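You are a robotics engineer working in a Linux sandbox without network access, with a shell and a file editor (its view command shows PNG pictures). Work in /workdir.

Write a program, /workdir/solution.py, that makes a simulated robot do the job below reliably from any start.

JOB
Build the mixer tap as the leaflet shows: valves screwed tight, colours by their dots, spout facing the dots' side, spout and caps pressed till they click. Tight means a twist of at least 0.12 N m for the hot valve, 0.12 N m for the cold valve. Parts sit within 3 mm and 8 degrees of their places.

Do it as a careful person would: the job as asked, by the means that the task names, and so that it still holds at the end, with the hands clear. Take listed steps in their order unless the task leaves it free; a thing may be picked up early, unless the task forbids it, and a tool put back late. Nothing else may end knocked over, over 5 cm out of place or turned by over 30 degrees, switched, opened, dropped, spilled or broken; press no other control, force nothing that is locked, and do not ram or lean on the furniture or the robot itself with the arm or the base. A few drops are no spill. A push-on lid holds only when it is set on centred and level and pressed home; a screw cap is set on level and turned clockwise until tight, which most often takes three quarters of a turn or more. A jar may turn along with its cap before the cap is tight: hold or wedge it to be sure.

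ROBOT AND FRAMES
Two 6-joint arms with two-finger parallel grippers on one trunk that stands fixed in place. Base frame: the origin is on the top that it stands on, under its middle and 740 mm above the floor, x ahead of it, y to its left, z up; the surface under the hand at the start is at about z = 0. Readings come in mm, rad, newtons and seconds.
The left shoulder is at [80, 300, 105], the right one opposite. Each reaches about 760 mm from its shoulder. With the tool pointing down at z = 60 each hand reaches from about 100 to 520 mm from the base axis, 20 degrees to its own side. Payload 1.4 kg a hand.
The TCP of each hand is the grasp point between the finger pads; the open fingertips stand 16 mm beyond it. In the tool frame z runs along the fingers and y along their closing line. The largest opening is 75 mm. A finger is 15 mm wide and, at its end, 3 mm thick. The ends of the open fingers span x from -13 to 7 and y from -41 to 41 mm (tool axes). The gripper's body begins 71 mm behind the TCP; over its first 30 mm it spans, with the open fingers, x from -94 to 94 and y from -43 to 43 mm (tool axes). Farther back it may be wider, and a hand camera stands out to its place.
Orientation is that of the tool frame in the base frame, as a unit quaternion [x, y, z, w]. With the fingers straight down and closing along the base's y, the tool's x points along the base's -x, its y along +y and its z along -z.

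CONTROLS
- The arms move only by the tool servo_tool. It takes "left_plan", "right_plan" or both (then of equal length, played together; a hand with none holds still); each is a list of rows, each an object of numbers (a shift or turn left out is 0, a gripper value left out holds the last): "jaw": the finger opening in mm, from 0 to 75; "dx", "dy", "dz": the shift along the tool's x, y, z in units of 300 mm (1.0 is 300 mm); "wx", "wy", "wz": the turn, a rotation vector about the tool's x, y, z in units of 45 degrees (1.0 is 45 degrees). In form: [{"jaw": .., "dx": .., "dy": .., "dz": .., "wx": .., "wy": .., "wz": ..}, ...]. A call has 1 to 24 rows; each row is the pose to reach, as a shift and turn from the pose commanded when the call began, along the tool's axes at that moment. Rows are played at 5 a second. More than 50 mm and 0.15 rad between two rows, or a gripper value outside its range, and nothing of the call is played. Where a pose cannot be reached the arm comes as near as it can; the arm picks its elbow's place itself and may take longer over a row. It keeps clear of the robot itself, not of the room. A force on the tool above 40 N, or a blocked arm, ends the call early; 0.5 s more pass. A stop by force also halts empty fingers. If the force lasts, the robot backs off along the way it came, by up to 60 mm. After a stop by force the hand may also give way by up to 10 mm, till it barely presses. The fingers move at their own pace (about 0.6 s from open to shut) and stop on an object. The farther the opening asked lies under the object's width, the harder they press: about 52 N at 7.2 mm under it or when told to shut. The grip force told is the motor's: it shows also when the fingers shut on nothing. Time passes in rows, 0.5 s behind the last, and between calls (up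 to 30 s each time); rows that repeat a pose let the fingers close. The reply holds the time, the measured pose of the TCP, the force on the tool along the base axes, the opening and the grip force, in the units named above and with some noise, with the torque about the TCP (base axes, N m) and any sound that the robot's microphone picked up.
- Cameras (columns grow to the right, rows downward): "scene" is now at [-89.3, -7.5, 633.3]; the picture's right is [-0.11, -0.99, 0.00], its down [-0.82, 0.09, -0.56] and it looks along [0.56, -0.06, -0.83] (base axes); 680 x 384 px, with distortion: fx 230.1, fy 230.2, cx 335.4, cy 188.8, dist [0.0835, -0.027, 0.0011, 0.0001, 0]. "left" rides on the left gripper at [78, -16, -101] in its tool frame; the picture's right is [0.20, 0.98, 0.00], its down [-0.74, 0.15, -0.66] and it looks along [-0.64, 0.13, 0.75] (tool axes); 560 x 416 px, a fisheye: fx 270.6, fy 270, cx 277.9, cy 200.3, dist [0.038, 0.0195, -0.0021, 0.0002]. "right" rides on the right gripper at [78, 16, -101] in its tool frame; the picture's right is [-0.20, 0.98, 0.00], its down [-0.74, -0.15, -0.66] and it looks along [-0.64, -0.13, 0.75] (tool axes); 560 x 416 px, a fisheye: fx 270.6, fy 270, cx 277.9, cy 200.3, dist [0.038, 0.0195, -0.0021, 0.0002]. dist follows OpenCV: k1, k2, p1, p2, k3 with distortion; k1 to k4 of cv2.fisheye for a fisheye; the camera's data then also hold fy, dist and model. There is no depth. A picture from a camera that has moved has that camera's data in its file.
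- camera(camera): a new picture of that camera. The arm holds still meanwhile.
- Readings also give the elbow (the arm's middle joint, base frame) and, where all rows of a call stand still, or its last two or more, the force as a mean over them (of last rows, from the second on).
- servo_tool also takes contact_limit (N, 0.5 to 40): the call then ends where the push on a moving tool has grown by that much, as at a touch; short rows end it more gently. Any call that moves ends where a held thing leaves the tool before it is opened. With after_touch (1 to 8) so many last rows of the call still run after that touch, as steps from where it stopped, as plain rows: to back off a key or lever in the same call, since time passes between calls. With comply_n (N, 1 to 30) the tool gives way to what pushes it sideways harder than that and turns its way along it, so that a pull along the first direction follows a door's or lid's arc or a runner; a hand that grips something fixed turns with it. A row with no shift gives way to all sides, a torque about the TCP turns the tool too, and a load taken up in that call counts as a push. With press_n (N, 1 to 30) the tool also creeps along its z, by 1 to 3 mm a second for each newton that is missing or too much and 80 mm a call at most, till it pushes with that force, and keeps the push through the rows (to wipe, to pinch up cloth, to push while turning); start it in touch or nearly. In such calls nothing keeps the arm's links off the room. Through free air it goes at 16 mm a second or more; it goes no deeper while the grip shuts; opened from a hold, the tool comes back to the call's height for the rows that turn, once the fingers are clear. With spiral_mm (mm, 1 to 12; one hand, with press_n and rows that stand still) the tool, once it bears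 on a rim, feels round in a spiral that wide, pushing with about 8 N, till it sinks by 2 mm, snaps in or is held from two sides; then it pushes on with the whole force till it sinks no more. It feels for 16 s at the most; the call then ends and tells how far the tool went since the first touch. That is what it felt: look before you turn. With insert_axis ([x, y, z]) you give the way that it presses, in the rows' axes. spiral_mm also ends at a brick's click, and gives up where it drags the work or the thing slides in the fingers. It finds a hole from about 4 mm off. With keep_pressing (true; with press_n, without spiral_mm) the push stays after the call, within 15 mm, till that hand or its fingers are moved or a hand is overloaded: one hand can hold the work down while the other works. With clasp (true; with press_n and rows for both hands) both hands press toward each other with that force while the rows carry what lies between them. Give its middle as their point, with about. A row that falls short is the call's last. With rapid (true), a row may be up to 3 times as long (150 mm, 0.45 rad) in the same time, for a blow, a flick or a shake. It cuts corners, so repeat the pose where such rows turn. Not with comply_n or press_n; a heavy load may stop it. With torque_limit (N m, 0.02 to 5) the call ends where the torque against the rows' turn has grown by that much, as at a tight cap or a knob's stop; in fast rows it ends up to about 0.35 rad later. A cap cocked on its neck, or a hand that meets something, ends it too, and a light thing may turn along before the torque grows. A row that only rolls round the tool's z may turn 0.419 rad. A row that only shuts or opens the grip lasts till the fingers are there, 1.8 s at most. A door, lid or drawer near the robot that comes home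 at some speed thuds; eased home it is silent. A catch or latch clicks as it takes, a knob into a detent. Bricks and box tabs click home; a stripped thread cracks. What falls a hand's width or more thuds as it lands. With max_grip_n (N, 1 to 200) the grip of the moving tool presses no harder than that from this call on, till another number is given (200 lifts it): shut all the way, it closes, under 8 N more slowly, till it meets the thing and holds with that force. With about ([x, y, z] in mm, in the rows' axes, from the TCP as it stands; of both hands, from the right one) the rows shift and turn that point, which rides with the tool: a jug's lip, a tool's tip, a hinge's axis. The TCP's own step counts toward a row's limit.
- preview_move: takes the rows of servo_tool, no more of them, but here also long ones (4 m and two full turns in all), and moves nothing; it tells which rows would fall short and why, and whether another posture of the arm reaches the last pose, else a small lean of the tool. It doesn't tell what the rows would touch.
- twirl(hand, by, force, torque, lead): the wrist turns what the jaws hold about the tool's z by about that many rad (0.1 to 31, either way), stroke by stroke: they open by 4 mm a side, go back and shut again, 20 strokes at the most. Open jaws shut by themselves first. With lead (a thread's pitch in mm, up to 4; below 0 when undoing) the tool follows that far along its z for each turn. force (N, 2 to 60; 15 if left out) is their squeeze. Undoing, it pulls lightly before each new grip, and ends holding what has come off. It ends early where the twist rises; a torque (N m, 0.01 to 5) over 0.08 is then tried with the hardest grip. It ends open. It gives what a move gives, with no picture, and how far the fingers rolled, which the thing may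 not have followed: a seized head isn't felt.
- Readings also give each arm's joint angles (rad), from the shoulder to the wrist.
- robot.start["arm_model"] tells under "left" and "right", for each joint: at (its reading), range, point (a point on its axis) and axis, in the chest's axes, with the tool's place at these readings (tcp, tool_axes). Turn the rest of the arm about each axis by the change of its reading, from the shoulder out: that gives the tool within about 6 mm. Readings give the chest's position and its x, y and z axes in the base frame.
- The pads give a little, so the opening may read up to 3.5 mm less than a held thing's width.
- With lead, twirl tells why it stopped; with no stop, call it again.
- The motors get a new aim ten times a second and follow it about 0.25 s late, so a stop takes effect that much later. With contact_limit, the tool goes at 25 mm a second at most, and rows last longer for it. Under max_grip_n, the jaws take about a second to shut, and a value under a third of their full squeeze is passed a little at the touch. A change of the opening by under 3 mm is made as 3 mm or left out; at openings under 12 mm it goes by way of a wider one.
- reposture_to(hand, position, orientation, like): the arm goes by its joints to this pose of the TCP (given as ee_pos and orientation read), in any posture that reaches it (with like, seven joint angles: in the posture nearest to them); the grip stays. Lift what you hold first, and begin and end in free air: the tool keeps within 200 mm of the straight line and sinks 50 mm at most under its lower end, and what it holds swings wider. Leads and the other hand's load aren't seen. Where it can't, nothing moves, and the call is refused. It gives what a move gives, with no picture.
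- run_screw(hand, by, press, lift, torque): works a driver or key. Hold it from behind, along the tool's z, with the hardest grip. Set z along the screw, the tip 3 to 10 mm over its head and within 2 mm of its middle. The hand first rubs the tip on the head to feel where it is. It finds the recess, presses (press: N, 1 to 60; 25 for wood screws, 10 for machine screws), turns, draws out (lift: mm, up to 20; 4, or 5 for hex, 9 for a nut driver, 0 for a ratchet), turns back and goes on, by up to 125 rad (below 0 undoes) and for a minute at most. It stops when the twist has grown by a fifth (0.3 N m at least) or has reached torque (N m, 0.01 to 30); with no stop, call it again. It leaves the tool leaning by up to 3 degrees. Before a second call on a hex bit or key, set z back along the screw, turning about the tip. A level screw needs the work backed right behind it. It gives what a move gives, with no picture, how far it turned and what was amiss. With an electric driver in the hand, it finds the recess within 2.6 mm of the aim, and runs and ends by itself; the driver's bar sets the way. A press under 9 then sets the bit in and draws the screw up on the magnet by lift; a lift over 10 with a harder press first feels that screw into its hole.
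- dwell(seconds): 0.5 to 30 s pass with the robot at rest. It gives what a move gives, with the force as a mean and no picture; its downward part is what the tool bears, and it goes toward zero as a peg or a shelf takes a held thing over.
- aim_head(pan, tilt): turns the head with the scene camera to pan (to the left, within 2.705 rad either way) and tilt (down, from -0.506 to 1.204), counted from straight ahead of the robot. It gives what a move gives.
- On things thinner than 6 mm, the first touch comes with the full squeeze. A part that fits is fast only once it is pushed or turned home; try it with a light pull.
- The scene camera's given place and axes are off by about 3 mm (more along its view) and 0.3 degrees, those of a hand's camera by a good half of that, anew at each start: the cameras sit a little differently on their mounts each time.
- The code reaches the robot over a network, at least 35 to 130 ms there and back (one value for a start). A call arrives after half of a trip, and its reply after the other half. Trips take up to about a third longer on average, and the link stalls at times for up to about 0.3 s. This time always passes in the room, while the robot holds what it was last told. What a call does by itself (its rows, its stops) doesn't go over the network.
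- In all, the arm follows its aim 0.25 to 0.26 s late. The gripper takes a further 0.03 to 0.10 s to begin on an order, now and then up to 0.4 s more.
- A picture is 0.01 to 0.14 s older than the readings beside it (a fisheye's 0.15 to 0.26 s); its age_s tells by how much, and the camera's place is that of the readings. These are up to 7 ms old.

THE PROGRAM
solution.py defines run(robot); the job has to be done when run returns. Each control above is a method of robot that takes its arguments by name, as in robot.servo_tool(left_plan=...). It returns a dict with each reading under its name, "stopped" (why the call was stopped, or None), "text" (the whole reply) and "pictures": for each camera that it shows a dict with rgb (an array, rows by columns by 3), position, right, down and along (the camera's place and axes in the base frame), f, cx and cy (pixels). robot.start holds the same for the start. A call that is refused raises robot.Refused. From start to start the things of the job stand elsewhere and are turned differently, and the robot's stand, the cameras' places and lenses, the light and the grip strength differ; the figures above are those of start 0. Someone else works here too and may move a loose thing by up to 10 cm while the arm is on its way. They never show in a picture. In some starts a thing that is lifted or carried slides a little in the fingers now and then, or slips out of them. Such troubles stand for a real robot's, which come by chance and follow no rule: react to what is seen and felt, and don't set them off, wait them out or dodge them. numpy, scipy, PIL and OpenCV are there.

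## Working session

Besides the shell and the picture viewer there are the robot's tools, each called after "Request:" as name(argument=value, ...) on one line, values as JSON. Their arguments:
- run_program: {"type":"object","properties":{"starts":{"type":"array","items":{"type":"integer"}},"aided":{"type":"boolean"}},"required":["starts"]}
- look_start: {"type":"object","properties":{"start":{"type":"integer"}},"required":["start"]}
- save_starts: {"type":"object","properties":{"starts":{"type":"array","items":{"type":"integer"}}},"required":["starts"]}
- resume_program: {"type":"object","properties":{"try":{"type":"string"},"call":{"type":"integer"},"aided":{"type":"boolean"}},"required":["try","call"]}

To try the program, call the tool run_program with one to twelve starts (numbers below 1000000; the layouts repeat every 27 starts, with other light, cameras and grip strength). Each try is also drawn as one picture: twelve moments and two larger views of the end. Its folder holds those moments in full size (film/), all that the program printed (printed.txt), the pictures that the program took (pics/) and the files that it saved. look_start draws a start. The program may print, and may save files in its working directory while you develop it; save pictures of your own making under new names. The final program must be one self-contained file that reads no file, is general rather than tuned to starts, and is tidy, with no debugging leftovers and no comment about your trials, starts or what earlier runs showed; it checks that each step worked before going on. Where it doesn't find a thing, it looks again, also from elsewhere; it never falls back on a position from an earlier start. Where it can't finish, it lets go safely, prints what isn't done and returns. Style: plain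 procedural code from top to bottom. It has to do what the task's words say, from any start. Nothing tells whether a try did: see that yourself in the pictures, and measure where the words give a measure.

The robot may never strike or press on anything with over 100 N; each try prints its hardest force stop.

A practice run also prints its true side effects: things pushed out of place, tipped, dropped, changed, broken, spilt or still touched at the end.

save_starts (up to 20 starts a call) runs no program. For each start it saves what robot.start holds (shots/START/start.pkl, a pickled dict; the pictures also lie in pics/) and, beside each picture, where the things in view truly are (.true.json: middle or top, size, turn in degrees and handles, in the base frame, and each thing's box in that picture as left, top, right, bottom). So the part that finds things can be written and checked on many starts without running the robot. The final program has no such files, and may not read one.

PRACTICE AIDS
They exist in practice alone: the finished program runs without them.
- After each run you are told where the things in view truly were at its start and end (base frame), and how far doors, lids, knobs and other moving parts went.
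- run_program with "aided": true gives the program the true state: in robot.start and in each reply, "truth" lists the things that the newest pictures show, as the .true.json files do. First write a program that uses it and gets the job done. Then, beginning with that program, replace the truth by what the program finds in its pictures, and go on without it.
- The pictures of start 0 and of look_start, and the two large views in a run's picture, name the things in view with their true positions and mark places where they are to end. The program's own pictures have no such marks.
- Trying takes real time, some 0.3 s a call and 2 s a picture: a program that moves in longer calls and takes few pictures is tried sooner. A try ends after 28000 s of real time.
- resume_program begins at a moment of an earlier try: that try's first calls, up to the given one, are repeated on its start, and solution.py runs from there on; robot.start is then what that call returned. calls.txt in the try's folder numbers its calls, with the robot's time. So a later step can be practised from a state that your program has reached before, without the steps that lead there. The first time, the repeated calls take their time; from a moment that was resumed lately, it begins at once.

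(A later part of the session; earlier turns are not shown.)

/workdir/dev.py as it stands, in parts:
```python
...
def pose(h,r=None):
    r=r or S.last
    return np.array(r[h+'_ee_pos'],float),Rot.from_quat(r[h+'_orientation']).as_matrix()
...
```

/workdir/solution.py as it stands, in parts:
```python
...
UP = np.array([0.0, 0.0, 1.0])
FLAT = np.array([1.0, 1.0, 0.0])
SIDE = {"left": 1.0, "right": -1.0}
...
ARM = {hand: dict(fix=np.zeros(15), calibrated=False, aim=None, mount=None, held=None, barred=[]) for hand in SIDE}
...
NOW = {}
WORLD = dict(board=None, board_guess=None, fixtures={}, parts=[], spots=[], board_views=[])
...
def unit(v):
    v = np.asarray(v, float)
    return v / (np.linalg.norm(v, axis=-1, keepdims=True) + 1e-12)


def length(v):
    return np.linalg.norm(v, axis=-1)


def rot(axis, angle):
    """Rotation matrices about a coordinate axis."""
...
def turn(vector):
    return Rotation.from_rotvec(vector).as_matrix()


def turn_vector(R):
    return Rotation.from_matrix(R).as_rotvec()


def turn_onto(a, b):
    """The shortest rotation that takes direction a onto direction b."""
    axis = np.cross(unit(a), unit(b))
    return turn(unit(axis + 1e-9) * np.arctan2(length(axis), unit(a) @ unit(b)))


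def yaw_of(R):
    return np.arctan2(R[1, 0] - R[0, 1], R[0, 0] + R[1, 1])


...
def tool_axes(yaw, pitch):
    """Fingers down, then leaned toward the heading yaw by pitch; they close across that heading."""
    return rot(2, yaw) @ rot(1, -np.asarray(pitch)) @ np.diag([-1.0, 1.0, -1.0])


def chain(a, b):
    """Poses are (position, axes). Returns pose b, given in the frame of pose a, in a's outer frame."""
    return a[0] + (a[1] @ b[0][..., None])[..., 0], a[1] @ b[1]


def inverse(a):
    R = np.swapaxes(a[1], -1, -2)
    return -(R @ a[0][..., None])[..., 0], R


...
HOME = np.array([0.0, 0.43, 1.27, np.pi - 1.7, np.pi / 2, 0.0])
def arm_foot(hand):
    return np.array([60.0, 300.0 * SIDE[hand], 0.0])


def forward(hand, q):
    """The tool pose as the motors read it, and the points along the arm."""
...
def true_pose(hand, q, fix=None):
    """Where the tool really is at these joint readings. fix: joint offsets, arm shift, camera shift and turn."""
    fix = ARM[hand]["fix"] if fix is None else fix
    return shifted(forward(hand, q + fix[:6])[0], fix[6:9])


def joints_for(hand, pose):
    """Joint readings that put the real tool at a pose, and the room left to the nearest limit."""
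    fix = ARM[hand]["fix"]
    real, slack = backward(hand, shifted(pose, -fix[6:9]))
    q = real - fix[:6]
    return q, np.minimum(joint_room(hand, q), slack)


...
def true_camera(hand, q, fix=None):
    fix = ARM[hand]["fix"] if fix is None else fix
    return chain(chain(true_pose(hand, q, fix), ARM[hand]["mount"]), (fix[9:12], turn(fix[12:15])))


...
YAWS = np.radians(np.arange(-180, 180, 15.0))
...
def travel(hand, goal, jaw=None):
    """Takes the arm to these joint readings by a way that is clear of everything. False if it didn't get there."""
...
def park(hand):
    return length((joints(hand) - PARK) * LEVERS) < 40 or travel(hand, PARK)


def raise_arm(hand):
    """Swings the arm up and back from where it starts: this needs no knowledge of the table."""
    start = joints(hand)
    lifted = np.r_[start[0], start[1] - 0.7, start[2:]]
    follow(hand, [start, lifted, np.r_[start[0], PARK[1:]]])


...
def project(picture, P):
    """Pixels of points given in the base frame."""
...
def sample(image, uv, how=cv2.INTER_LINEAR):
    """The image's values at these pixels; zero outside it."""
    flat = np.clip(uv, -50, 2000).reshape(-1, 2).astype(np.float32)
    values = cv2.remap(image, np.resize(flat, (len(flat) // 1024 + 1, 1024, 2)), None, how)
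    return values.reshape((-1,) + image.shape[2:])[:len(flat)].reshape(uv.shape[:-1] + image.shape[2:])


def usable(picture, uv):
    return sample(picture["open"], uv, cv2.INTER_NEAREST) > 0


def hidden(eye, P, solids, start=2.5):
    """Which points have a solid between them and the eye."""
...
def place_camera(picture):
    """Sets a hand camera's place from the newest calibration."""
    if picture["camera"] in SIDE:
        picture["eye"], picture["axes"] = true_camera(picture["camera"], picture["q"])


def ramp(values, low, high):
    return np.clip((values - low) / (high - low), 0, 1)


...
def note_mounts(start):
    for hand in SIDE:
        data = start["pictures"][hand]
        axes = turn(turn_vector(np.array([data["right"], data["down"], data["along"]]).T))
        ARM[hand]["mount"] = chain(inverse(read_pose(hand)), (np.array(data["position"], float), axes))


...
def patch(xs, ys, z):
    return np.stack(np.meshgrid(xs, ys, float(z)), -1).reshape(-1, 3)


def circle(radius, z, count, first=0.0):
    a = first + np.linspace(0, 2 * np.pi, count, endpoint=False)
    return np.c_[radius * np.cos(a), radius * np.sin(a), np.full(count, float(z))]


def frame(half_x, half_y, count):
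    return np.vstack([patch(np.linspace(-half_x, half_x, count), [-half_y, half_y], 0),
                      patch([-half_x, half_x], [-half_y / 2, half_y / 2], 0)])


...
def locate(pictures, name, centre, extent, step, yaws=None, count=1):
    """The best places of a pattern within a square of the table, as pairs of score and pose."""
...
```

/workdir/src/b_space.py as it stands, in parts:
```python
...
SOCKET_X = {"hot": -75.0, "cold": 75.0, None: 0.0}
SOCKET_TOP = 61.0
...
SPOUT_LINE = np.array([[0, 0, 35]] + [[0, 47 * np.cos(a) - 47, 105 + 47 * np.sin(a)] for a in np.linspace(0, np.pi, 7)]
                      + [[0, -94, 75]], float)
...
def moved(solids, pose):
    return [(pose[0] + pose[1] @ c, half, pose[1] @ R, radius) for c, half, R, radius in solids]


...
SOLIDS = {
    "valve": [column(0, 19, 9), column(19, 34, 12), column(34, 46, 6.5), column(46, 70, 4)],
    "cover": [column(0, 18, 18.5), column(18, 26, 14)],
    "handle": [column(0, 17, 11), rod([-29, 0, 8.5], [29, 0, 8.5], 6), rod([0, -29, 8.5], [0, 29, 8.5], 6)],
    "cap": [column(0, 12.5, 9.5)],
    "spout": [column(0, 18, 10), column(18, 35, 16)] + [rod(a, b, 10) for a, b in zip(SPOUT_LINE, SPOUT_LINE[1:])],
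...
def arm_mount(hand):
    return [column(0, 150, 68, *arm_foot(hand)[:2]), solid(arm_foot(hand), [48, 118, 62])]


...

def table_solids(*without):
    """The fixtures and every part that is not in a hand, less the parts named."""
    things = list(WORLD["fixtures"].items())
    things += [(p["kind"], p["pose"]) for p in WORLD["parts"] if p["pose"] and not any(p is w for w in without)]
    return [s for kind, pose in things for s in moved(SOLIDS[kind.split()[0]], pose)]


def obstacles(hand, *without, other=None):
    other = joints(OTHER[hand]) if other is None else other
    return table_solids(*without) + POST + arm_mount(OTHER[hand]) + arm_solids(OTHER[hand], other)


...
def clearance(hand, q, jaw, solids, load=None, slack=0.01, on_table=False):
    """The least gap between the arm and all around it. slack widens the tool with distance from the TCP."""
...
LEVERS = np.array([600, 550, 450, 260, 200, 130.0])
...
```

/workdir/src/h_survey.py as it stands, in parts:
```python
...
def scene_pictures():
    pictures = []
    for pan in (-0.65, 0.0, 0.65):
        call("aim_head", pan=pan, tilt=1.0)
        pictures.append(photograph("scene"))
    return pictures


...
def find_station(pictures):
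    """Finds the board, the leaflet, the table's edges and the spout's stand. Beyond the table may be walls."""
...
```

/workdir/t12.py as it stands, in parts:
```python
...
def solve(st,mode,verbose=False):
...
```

```bash
cd /workdir && cat > src/g_outline.py <<'EOF'
# ------------------------------------------------------------------ outlines

# An outline is a table of rows: point, tangent, outward direction, and the kind of step the picture shows there.
PLAIN, WARM, RED, BLUE, DARK = range(5)
COLOUR = {"hot": RED, "cold": BLUE, None: PLAIN}
# Profiles of the round parts: pairs of height and radius, from the foot up.
PROFILES = {
    "thread": [(0, 0), (0, 9), (19, 9)],
    "nut": [(19, 9), (19, 12.5), (21, 12.5), (21, 11.4), (34, 11.4), (34, 6.5)],
    "collar": [(34, 6.5), (46, 6.5), (46, 4)],
    "stem": [(46, 4), (70, 4), (70, 0)],
    "cover": [(0, 0), (0, 18.5), (16, 18.5), (22, 16), (26, 11), (26, 7)],
    "hub": [(0, 0), (0, 11), (17, 11), (17, 4.4)],
    "spoke": [(13, 4.5), (23, 6), (26, 5.4), (28, 3.6), (29, 0)],
    "cap": [(0, 0), (0, 9.5), (10, 9.5), (12.5, 7), (12.5, 0)],
    "bulb": [(0, 0), (0, 10), (18, 10), (18, 16), (28, 16), (35, 9)],
}


def outline(P, tangent, outward, kind):
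    return np.column_stack([P, np.broadcast_to(tangent, P.shape), np.broadcast_to(outward, P.shape), np.full(len(P), kind)])


def straight(a, b, outward, kind, gap):
    count = max(1, int(length(b - a) / gap + 0.5))
    return outline(a + (np.arange(count)[:, None] + 0.5) / count * (b - a), unit(b - a), outward, kind)


def ring(centre, radius, kind, gap=2.5):
    outward = circle(1, 0, max(10, int(2 * np.pi * radius / gap)))
    return outline(centre + radius * outward, np.cross(UP, outward), outward, kind)


def box_outline(eye, centre, half, kind):
    rows, axis = [], np.eye(3)
    for i, j, k in ((0, 1, 2), (1, 2, 0), (2, 0, 1)):
        for a, b in ((1, 1), (1, -1), (-1, 1), (-1, -1)):
            if (a * (eye - centre)[i] > half[i]) != (b * (eye - centre)[j] > half[j]):
                middle = centre + a * half[i] * axis[i] + b * half[j] * axis[j]
                rows.append(straight(middle - half[k] * axis[k], middle + half[k] * axis[k], a * axis[i] + b * axis[j], kind, 5))
    return np.vstack(rows)


def lathe(eye, profile, kind, pose=(np.zeros(3), np.eye(3)), gap=1.6):
    """The contour of a round body as seen from the eye."""
    eye = (eye - pose[0]) @ pose[1]
    profile, rows = np.array(profile, float), [np.zeros((0, 10))]
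    normals = unit(np.diff(profile, axis=0) * [1, -1])
    for (z, r), (z2, r2), (out, up) in zip(profile, profile[1:], normals):
        cosine = (r * out - up * (eye[2] - z)) / (out * np.hypot(*eye[:2]) + 1e-9)
        for angle in np.arctan2(eye[1], eye[0]) + np.arccos([cosine] if abs(cosine) < 1 else []) * np.array([[1], [-1]]):
            for way in rot(2, angle)[:, :, 0]:
                rows.append(straight(r * way + z * UP, r2 * way + z2 * UP, out * way + up * UP, kind, gap))
    for (z, r), below, above in zip(profile[1:], normals, normals[1:]):
        edge = ring(z * UP, r, kind, gap)
        faces = [normal[0] * edge[:, 6:9] + normal[1] * UP for normal in (below, above)]
        facing = [((eye - edge[:, :3]) * face).sum(1) > 0 for face in faces]
        edge[:, 6:9] = faces[0] + faces[1]
        rows.append(edge[(facing[0] != facing[1]) & (below[0] * above[1] > below[1] * above[0])])
    rows = np.vstack(rows)
    return np.c_[pose[0] + rows[:, :3] @ pose[1].T, rows[:, 3:6] @ pose[1].T, rows[:, 6:9] @ pose[1].T, rows[:, 9]]


def outline_of(kind, side, eye):
    """What a thing shows of its edges, in its own frame, to an eye given in that frame."""
    if kind == "board":
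        rows = [box_outline(eye, 7.5 * UP, [134.5, 54.4, 7.5], WARM)]
        rows += [ring(np.array([x, -40.8, 15]), 9.85, colour) for x, colour in ((-75, RED), (75, BLUE))]
        rows += [ring(screw, 3.85, PLAIN) for screw in patch([-122.2, 122.2], [-42, 42], 15.5)]
        rows += [ring(np.array([x, 0, SOCKET_TOP]), r, PLAIN, 3.5) for x in SOCKET_X.values() for r in (19.05, 9.7 if x else 10.5)]
    elif kind == "block":
        rows = [box_outline(eye, 13 * UP, [70, 27.5, 13], WARM)] + [ring(np.array([x, 0, 26]), 9.5, DARK) for x in (-37, 37)]
    elif kind == "valve":
        rows = [lathe(eye, PROFILES[name], WARM) for name in ("thread", "nut", "stem")]
        rows += [lathe(eye, PROFILES["collar"], COLOUR[side])]
    elif kind == "handle":
        rows = [lathe(eye, PROFILES["spoke"], PLAIN, (8.5 * UP, rot(2, a) @ rot(1, np.pi / 2))) for a in YAWS[::6]]
        rows += [lathe(eye, PROFILES["hub"], PLAIN), ring(17 * UP, 4.4, DARK, 1.6)]
    elif kind == "spout":
        arc = np.array([[0, 47 * np.cos(a) - 47, 105 + 47 * np.sin(a)] for a in np.linspace(0, np.pi, 25)])
        line = np.vstack([SPOUT_LINE[:1], arc, SPOUT_LINE[-1:] + 16 * UP])
        rows = [lathe(eye, [(0, 9), (length(b - a), 9)], PLAIN, (a, turn_onto(UP, b - a)), 3) for a, b in zip(line, line[1:])]
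        rows += [lathe(eye, PROFILES["bulb"], PLAIN)]
    elif kind == "cover":
        rows = [lathe(eye, PROFILES["cover"], PLAIN), ring(26 * UP, 7, DARK, 1.6)]
    else:
        rows = [lathe(eye, PROFILES["cap"], COLOUR[side], gap=1.2)]
    return np.vstack(rows)


def edge_response(picture, uv, normal, kind, width=0.6):
    """The strength of the step across each outline point, where it is of the kind expected."""
    inner, outer = (sample(picture["image"], uv + sign * width * normal, cv2.INTER_CUBIC) for sign in (-1, 1))
    step = length(inner - outer)
    a, b = uv - (width + 1.4) * normal, uv + (width + 1.4) * normal
    warm, red = (sample(picture[name], a) - sample(picture[name], b) for name in ("warm", "red"))
    gate = np.select([kind == WARM, kind == RED, kind == BLUE, kind == DARK],
                     [warm / 0.08, red / 0.1, -warm / 0.1, (outer - inner).sum(-1) / (step + 1e-6)], 1.0)
    return step * np.clip(gate, 0, 1) * usable(picture, a) * usable(picture, b)


def visible_outline(picture, kind, side, pose, others):
    """Points, pixels, outward normals in the picture and kinds of those outline points that the camera can see."""
    rows = outline_of(kind, side, (picture["eye"] - pose[0]) @ pose[1])
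    P = pose[0] + rows[:, :3] @ pose[1].T
    uv = project(picture, P)
    along, outward = (project(picture, P + 0.05 * rows[:, i:i + 3] @ pose[1].T) - uv for i in (3, 6))
    normal = unit(along[:, ::-1] * [-1, 1])
    normal *= np.where((normal * outward).sum(1) < 0, -1, 1)[:, None]
    seen = usable(picture, uv + 2 * normal) & usable(picture, uv - 2 * normal) & (length(along) > 0.01)
    core = [(c, np.maximum(half - 0.5, 0), R, max(r - 1.6, 0)) for c, half, R, r in moved(SOLIDS[kind], pose)]
    seen[seen] = ~hidden(picture["eye"], P[seen], core + others)
    return P[seen], uv[seen], normal[seen], rows[seen, 9]


def nudged(pose, change):
    return pose[0] + change[:3], turn(change[3:]) @ pose[1]


def doubt(pose, pivot, shifts, turns, axes=np.eye(3)):
    """Covariance of a pose that may be shifted along, and turned about, axes through a pivot."""
    spread = np.block([[axes, -np.cross(np.eye(3), pose[0] - pivot) @ axes], [np.zeros((3, 3)), axes]])
    return spread @ np.diag(np.r_[np.broadcast_to(shifts, 3), np.radians(np.broadcast_to(turns, 3))] ** 2) @ spread.T


def fit_outline(picture, kind, side, pose, cov, others, change=np.zeros(6), reaches=(6, 4, 2.5, 1.5, 1.5)):
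    """Moves a pose, as far as its covariance allows, till the thing's outline lies on the picture's edges."""
    prior = np.linalg.inv(cov)
    for reach in reaches:
        now = nudged(pose, change)
        P, uv, normal, kinds = visible_outline(picture, kind, side, now, others)
        if len(P) < 8:
            return dict(pose=pose, info=0 * prior, support=0, share=0, strain=0, merit=-99)
        steps, i = np.arange(-reach - 0.5, reach + 0.6, 0.25), np.arange(len(P))
        response = edge_response(picture, uv[:, None] + steps[:, None] * normal[:, None], normal[:, None], kinds[:, None])
        middle = response[:, 1:-1]
        peaks = middle * ((middle >= response[:, :-2]) & (middle > response[:, 2:]))
        j = (np.sqrt(peaks) * np.exp(-0.5 * (steps[1:-1] / reach) ** 2)).argmax(1)
        a, b, c = response[i, j], response[i, j + 1], response[i, j + 2]
        offset = steps[j + 1] + 0.125 * np.clip((a - c) / np.minimum(a - 2 * b + c, -1e-9), -1, 1)
        weight = ramp(peaks[i, j], 0.04, 0.19)
        slope = np.stack([((project(picture, P + 0.05 * e) - uv) * normal).sum(1) / 0.05 for e in np.eye(3)], 1)
        J = np.c_[slope, np.cross(P - now[0], slope)]
        step, scale = np.zeros(6), max(0.5, reach / 3.5)
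        for _ in range(6):
            w = 0.25 * weight / (1 + ((offset - J @ step) / scale) ** 2) ** 1.5 / scale ** 2
            info = J.T @ (J * w[:, None])
            step = np.linalg.solve(info + prior, J.T @ (w * offset) - prior @ change)
        change = np.r_[change[:3] + step[:3], turn_vector(turn(step[3:]) @ turn(change[3:]))]
    support, strain = (weight * np.exp(-0.5 * ((offset - J @ step) / 0.7) ** 2)).sum(), change @ prior @ change
    return dict(pose=nudged(pose, change), info=info, support=support, share=support / len(P), strain=strain,
                merit=support - 0.35 * len(P) - strain / 2)


def seek_outline(picture, kind, side, pose, cov, others, reach, count=3):
    """Fits an outline from the few shifts in the picture, up to reach pixels, at which it lies best on edges."""
    P, uv, normal, kinds = visible_outline(picture, kind, side, pose, others)
    if len(P) < 8:
        return fit_outline(picture, kind, side, pose, cov, others)
    P, uv, normal, kinds = (values[::len(P) // 130 + 1] for values in (P, uv, normal, kinds))
    shifts = np.stack(np.meshgrid(*[np.arange(-reach, reach + 0.1, 2.0)] * 2), -1)
    response = np.minimum(edge_response(picture, uv + shifts[:, :, None], normal, kinds, 1.5), 0.5)
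    score = (response @ np.where(kinds == PLAIN, 0.4, 1)).astype(np.float32)
    peaks = score >= cv2.dilate(score, np.ones((5, 5)))
    slope = np.stack([(project(picture, P + 0.05 * e) - uv) / 0.05 for e in np.eye(3)], -1)
    J = np.concatenate([slope, np.cross((P - pose[0])[:, None], slope)], -1).mean(0)
    gain = cov @ J.T @ np.linalg.inv(J @ cov @ J.T + np.eye(2))
    fits = [fit_outline(picture, kind, side, pose, cov, others, gain @ shift)
            for shift in shifts[peaks][np.argsort(-score[peaks])[:count]]]
    return max(fits, key=lambda fit: fit["merit"])


EOF
cat > src/i_calibrate.py <<'EOF'
# ------------------------------------------------------------------ hand camera views and calibration

FIX_SPREAD = np.r_[np.radians([0.7, 0.7, 1.0, 3.5, 3.5, 3.5]), [4.0] * 3, [1.5] * 3, np.radians([0.2] * 3)]


def view_options(hand, target, distances, pitches, jaw, *without):
    """Joint readings from which the hand's camera sees a point past the fingers, each with a score."""
    yaw, pitch, distance, aside = (v.ravel() for v in np.meshgrid(YAWS, np.radians(pitches), distances, [-0.35, 0, 0.35]))
    axes = tool_axes(yaw, pitch)
    sight = unit(np.c_[np.full(len(yaw), -0.29), aside + 0.05 * SIDE[hand], np.ones(len(yaw))])
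    eye = target - distance[:, None] * (axes @ sight[..., None])[..., 0]
    q, room = joints_for(hand, (eye - axes @ ARM[hand]["mount"][0], axes))
    good = np.nonzero(room > 0.04)[0]
    if not len(good):
        return q[good], room[good]
    solids = obstacles(hand)
    margin, slack = (14, 0.02) if ARM[hand]["calibrated"] else (35, 0.08)
    good = good[clearance(hand, q[good], jaw, solids, slack=slack) > margin]
    for barred in ARM[hand]["barred"]:
        good = good[length((q[good] - barred) * LEVERS) > 45]
    blocking = obstacles(hand, *without) + arm_mount(hand)[:1]
    spots = target + np.vstack([circle(16, 0, 4), np.zeros(3)])
    shown = np.array([1 - hidden(e, spots, blocking, 6).mean() for e in eye[good[:0]]]) if not len(good) else np.mean(
        [~hidden(eye[good], np.tile(spot, (len(good), 1)), blocking, 6) for spot in spots], 0)
    steep = unit(eye[good] - target)[:, 2]
    return q[good], 3 * shown + 2 * steep - distance[good] / 200 - np.abs(aside[good]) - 5


def solve_calibration():
    """Fits the board's place and both arms' errors to all the views of the board so far."""
    views, guess = WORLD["board_views"], WORLD["board_guess"]

    def unpack(x):
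        fixes = {}
        for hand, values in zip(SIDE, (x[3:18], x[18:])):
            fixes[hand] = fix = values * FIX_SPREAD
            fix[6:9] -= forward(hand, HOME + fix[:6])[0][0] - forward(hand, HOME)[0][0]
        return (guess[0] + 5 * x[:3] * FLAT, rot(2, 0.02 * x[2]) @ guess[1]), fixes

    groups = {hand: [np.array(values) for values in zip(*[view[1:] for view in views if view[0] == hand])] for hand in SIDE}

    def misfit(x):
        board, fixes = unpack(x)
        terms = [x]
        for hand, group in groups.items():
            if group:
                q, p, R, whiten = group
                seen = chain(true_camera(hand, q, fixes[hand]), (p, R))
                error = (whiten @ np.c_[seen[0] - board[0], turn_vector(seen[1] @ board[1].T)][..., None])[..., 0]
                size = (error ** 2).sum(1, keepdims=True) / 12 + 1e-9
                terms.append((error * np.sqrt(np.log1p(size) / size)).ravel())
        return np.concatenate(terms)

    WORLD["solution"] = least_squares(misfit, WORLD.get("solution", np.zeros(33)), max_nfev=25).x
    board, fixes = unpack(WORLD["solution"])
    WORLD["board"] = WORLD["fixtures"]["board"] = board
    for hand in SIDE:
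        ARM[hand]["fix"] = fixes[hand]


def note_board(picture, fit):
    """Adds a fit of the board to the calibration."""
    hand = picture["camera"]
    noise = doubt(fit["pose"], true_pose(hand, picture["q"])[0], 0.6, 0.2)
    cov = noise + np.linalg.inv(fit["info"] + np.diag([1e-3] * 3 + [30] * 3))
    seen = chain(inverse((picture["eye"], picture["axes"])), fit["pose"])
    WORLD["board_views"].append((hand, picture["q"], *seen, np.linalg.cholesky(np.linalg.inv(cov)).T))
    solve_calibration()
    place_camera(picture)


def beside_board():
    return table_solids(WORLD["board"])


def measure_board(picture, rough):
    """The board as one picture shows it, or None. Before an arm is calibrated it may be far from where it is expected."""
    board, others = WORLD["board"], beside_board()
    if rough:
        starts = [pose for _, pose in locate([picture], "board", board[0], 90, 3, yaw_of(board[1]) + np.radians(np.arange(-12, 13, 2)))]
        fits = [seek_outline(picture, "board", None, pose, doubt(pose, board[0], 12, 4), others, 10) for pose in starts]
        fits.append(seek_outline(picture, "board", None, board, doubt(board, picture["eye"], 10, 3.5), others, 40))
    else:
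        fits = [seek_outline(picture, "board", None, board, doubt(board, picture["eye"], 3, 1), others, 8, 2)]
    fit = max(fits, key=lambda fit: fit["support"])
    return fit if fit["share"] > 0.58 and fit["support"] > 90 else None


def calibrate(hand, wanted=8):
    """Looks at the board from postures that differ widely. Returns the pictures, with their cameras corrected."""
    target = WORLD["board"][0] + 70 * UP
    pictures, visited, good = [], [], 0
    for _ in range(2 * wanted):
        q, score = view_options(hand, target, [230, 290, 360] if good else [300, 360], [-20, 0, 15, 30, 45], 75)
        if not len(q):
            q, score = view_options(hand, target, [420, 500, 600], [15, 30, 45, 60], 75)
        if not len(q):
            break
        if visited:
            score = score + 4 * length((q[:, None] - np.array(visited)) * [1, 0.7, 0.7, 1, 1.3, 0.6]).min(1)
        visited.append(q[score.argmax()])
        if not travel(hand, visited[-1], 75):
            continue
        pictures.append(photograph(hand))
        fit = measure_board(pictures[-1], good < 4)
        if fit:
            note_board(pictures[-1], fit)
            good += 1
        if good >= wanted:
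            break
    ARM[hand]["calibrated"] = good >= 4
    return pictures


EOF
python3 - <<'EOF'
s=open('/workdir/src/b_space.py').read()
a=s.index('def table_solids'); b=s.index('def obstacles')
s=s[:a]+'''def table_solids(*without):
    """The fixtures and every part that is not in a hand, less the parts and fixtures' poses named."""
    things = [(name.split()[0], pose, pose) for name, pose in WORLD["fixtures"].items()]
    things += [(part["kind"], part["pose"], part) for part in WORLD["parts"] if part["pose"]]
    return [s for kind, pose, thing in things if not any(thing is w for w in without) for s in moved(SOLIDS[kind], pose)]


'''+s[b:]
open('/workdir/src/b_space.py','w').write(s)
s=open('/workdir/src/i_calibrate.py').read()
a=s.index('    shown = np.array([1 - hidden'); b=s.index('    steep =')
s=s[:a]+'''    shown = np.mean([~hidden(eye[good], np.tile(spot, (len(good), 1)), blocking, 6) for spot in spots], 0)
'''+s[b:]
s=s.replace('''    good = good[clearance(hand, q[good], jaw, solids, slack=slack) > margin]
''','''    good = good[clearance(hand, q[good], jaw, solids, slack=slack) > margin]
''')
open('/workdir/src/i_calibrate.py','w').write(s)
EOF
cat > dbg.py <<'EOF'
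import pickle,time,traceback
np.set_printoptions(precision=1,suppress=True,linewidth=170)
KINDS={'valve cover':'cover','cross handle':'handle','hot valve':'valve','cold valve':'valve','index cap':'cap','spout':'spout'}
SHOTS=[]; TRUTH={}
_photograph=photograph
def photograph(camera):
    p=_photograph(camera)
    SHOTS.append(dict(camera=camera,data=NOW['pictures'][camera],now={k:v for k,v in NOW.items() if k not in('robot','pictures','heard','arm_model')},tag=TRUTH.get('tag'),call=TRUTH.get('calls'),
        arm={h:dict(ARM[h],held=ARM[h]['held'] and dict(ARM[h]['held'])) for h in SIDE},world=dict(WORLD,fixtures=dict(WORLD['fixtures']),parts=[dict(p) for p in WORLD['parts']],board_views=list(WORLD['board_views']))))
    return p
_call=call
def call(name,**k):
    TRUTH['calls']=TRUTH.get('calls',0)+1; return _call(name,**k)
def truth_pose(t):
    R=rot(2,np.radians(t['yaw']))@rot(1,np.radians(t['tilt'])); c=np.array(t['centre'],float); k=KINDS.get(t['name'])
    if k=='spout': return c-R@[0,-44.5,80.5],R
    if k is None: return c*FLAT,R
    return c-R[:,2]*{'valve':35,'cover':13,'handle':8.5,'cap':6.25}[k],R
def dump():
    with open('shots.pkl','wb') as f: pickle.dump(SHOTS,f)
EOF
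cat > e11.py <<'EOF'
def run(robot):
  try:
    NOW.update(robot.start,robot=robot); note_mounts(robot.start); T={(t['name'],tuple(t['centre'])):t for t in robot.start['truth']}
    for h in SIDE: raise_arm(h)
    TRUTH['tag']='scene'; pics=scene_pictures(); print(find_station(pics),list(WORLD['fixtures']))
    T.update({(t['name'],tuple(t['centre'])):t for s in SHOTS for t in s['now']['truth']})
    WORLD['parts']=[dict(kind=KINDS[t['name']],side=None,pose=truth_pose(t),name=t['name']) for t in T.values() if t['name'] in KINDS]
    for h in SIDE:
        TRUTH['tag']='calib'; t0=time.process_time(); n=len(calibrate(h)); f=ARM[h]['fix']
        print(h,n,len(WORLD['board_views']),np.degrees(f[:6]),f[6:12],WORLD['board'][0],round(time.process_time()-t0,1)); park(h)
    for h in SIDE:
      for p in WORLD['parts']:
        c=p['pose'][0]+p['pose'][1][:,2]*{'valve':35,'spout':70}.get(p['kind'],12)
        if min(SIDE,key=lambda h:length(c-arm_foot(h)))!=h: continue
        q,sc=view_options(h,c,[170,220,290] if p['kind']!='spout' else [240,300],[-20,0,15,30,45],75,p)
        if not len(q): print('no view',p['name']); continue
        if travel(h,q[sc.argmax()],75): TRUTH['tag']=p['name']; photograph(h)
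        else: print('not reached',p['name'],NOW['text'][-200:])
      park(h)
  except Exception: traceback.print_exc()
  dump()
EOF
cat src/[a-y]_*.py dbg.py e11.py > solution.py
```

```text
(no output)
```

Request:
run_program(starts=[22], aided=true)

```text
start 22: the program ran to its end; ended at 161 s after 72 calls; force stops 0; side effects: none; picture: runs/024_start22/film.png
truly, at the start (base frame, mm): valve cover middle [639.0, 321.0, 13.0], turned 62.0 degrees; cross handle middle [468.0, 494.0, 9.0], turned -2.0 degrees; valve cover middle [160.0, -34.0, 13.0], turned 105.0 degrees; cross handle middle [354.0, -54.0, 9.0], turned -161.0 degrees; hot valve middle [315.0, 275.0, 11.0], turned 111.0 degrees; index cap middle [69.0, -149.0, 6.0], turned 7.0 degrees; cold valve middle [431.0, 318.0, 11.0], turned 84.0 degrees; index cap middle [611.0, 450.0, 6.0], turned -106.0 degrees; spout middle [260.0, -104.0, 88.0], turned -135.0 degrees; tap leaflet middle [593.0, -114.0, 133.0], turned -131.0 degrees
truly, at the end (base frame, mm): valve cover middle [639.0, 321.0, 13.0], turned 62.0 degrees; cross handle middle [468.0, 494.0, 9.0], turned -2.0 degrees; valve cover middle [160.0, -34.0, 13.0], turned 105.0 degrees; cross handle middle [354.0, -54.0, 9.0], turned -161.0 degrees; hot valve middle [315.0, 275.0, 11.0], turned 111.0 degrees; index cap middle [69.0, -149.0, 6.0], turned 7.0 degrees; cold valve middle [431.0, 318.0, 11.0], turned 84.0 degrees; index cap middle [611.0, 450.0, 6.0], turned -106.0 degrees; spout middle [260.0, -104.0, 88.0], turned -135.0 degrees
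True ['board', 'leaflet', 'wall', 'wall 2', 'wall 3', 'stand', 'block']
left 8 8 [ 0.1 -0.2  0.7  3.4  1.8 -2.8] [16.9 -7.3 -1.9  0.6  0.9  1.4] [327.  112.4   0. ] 2.5
right 8 16 [ 0.5 -0.1  1.1  1.   2.9 -2.5] [ 5.9  5.1  0.6  1.1 -0.7 -1.9] [328.3 113.8   0. ] 3.4
```

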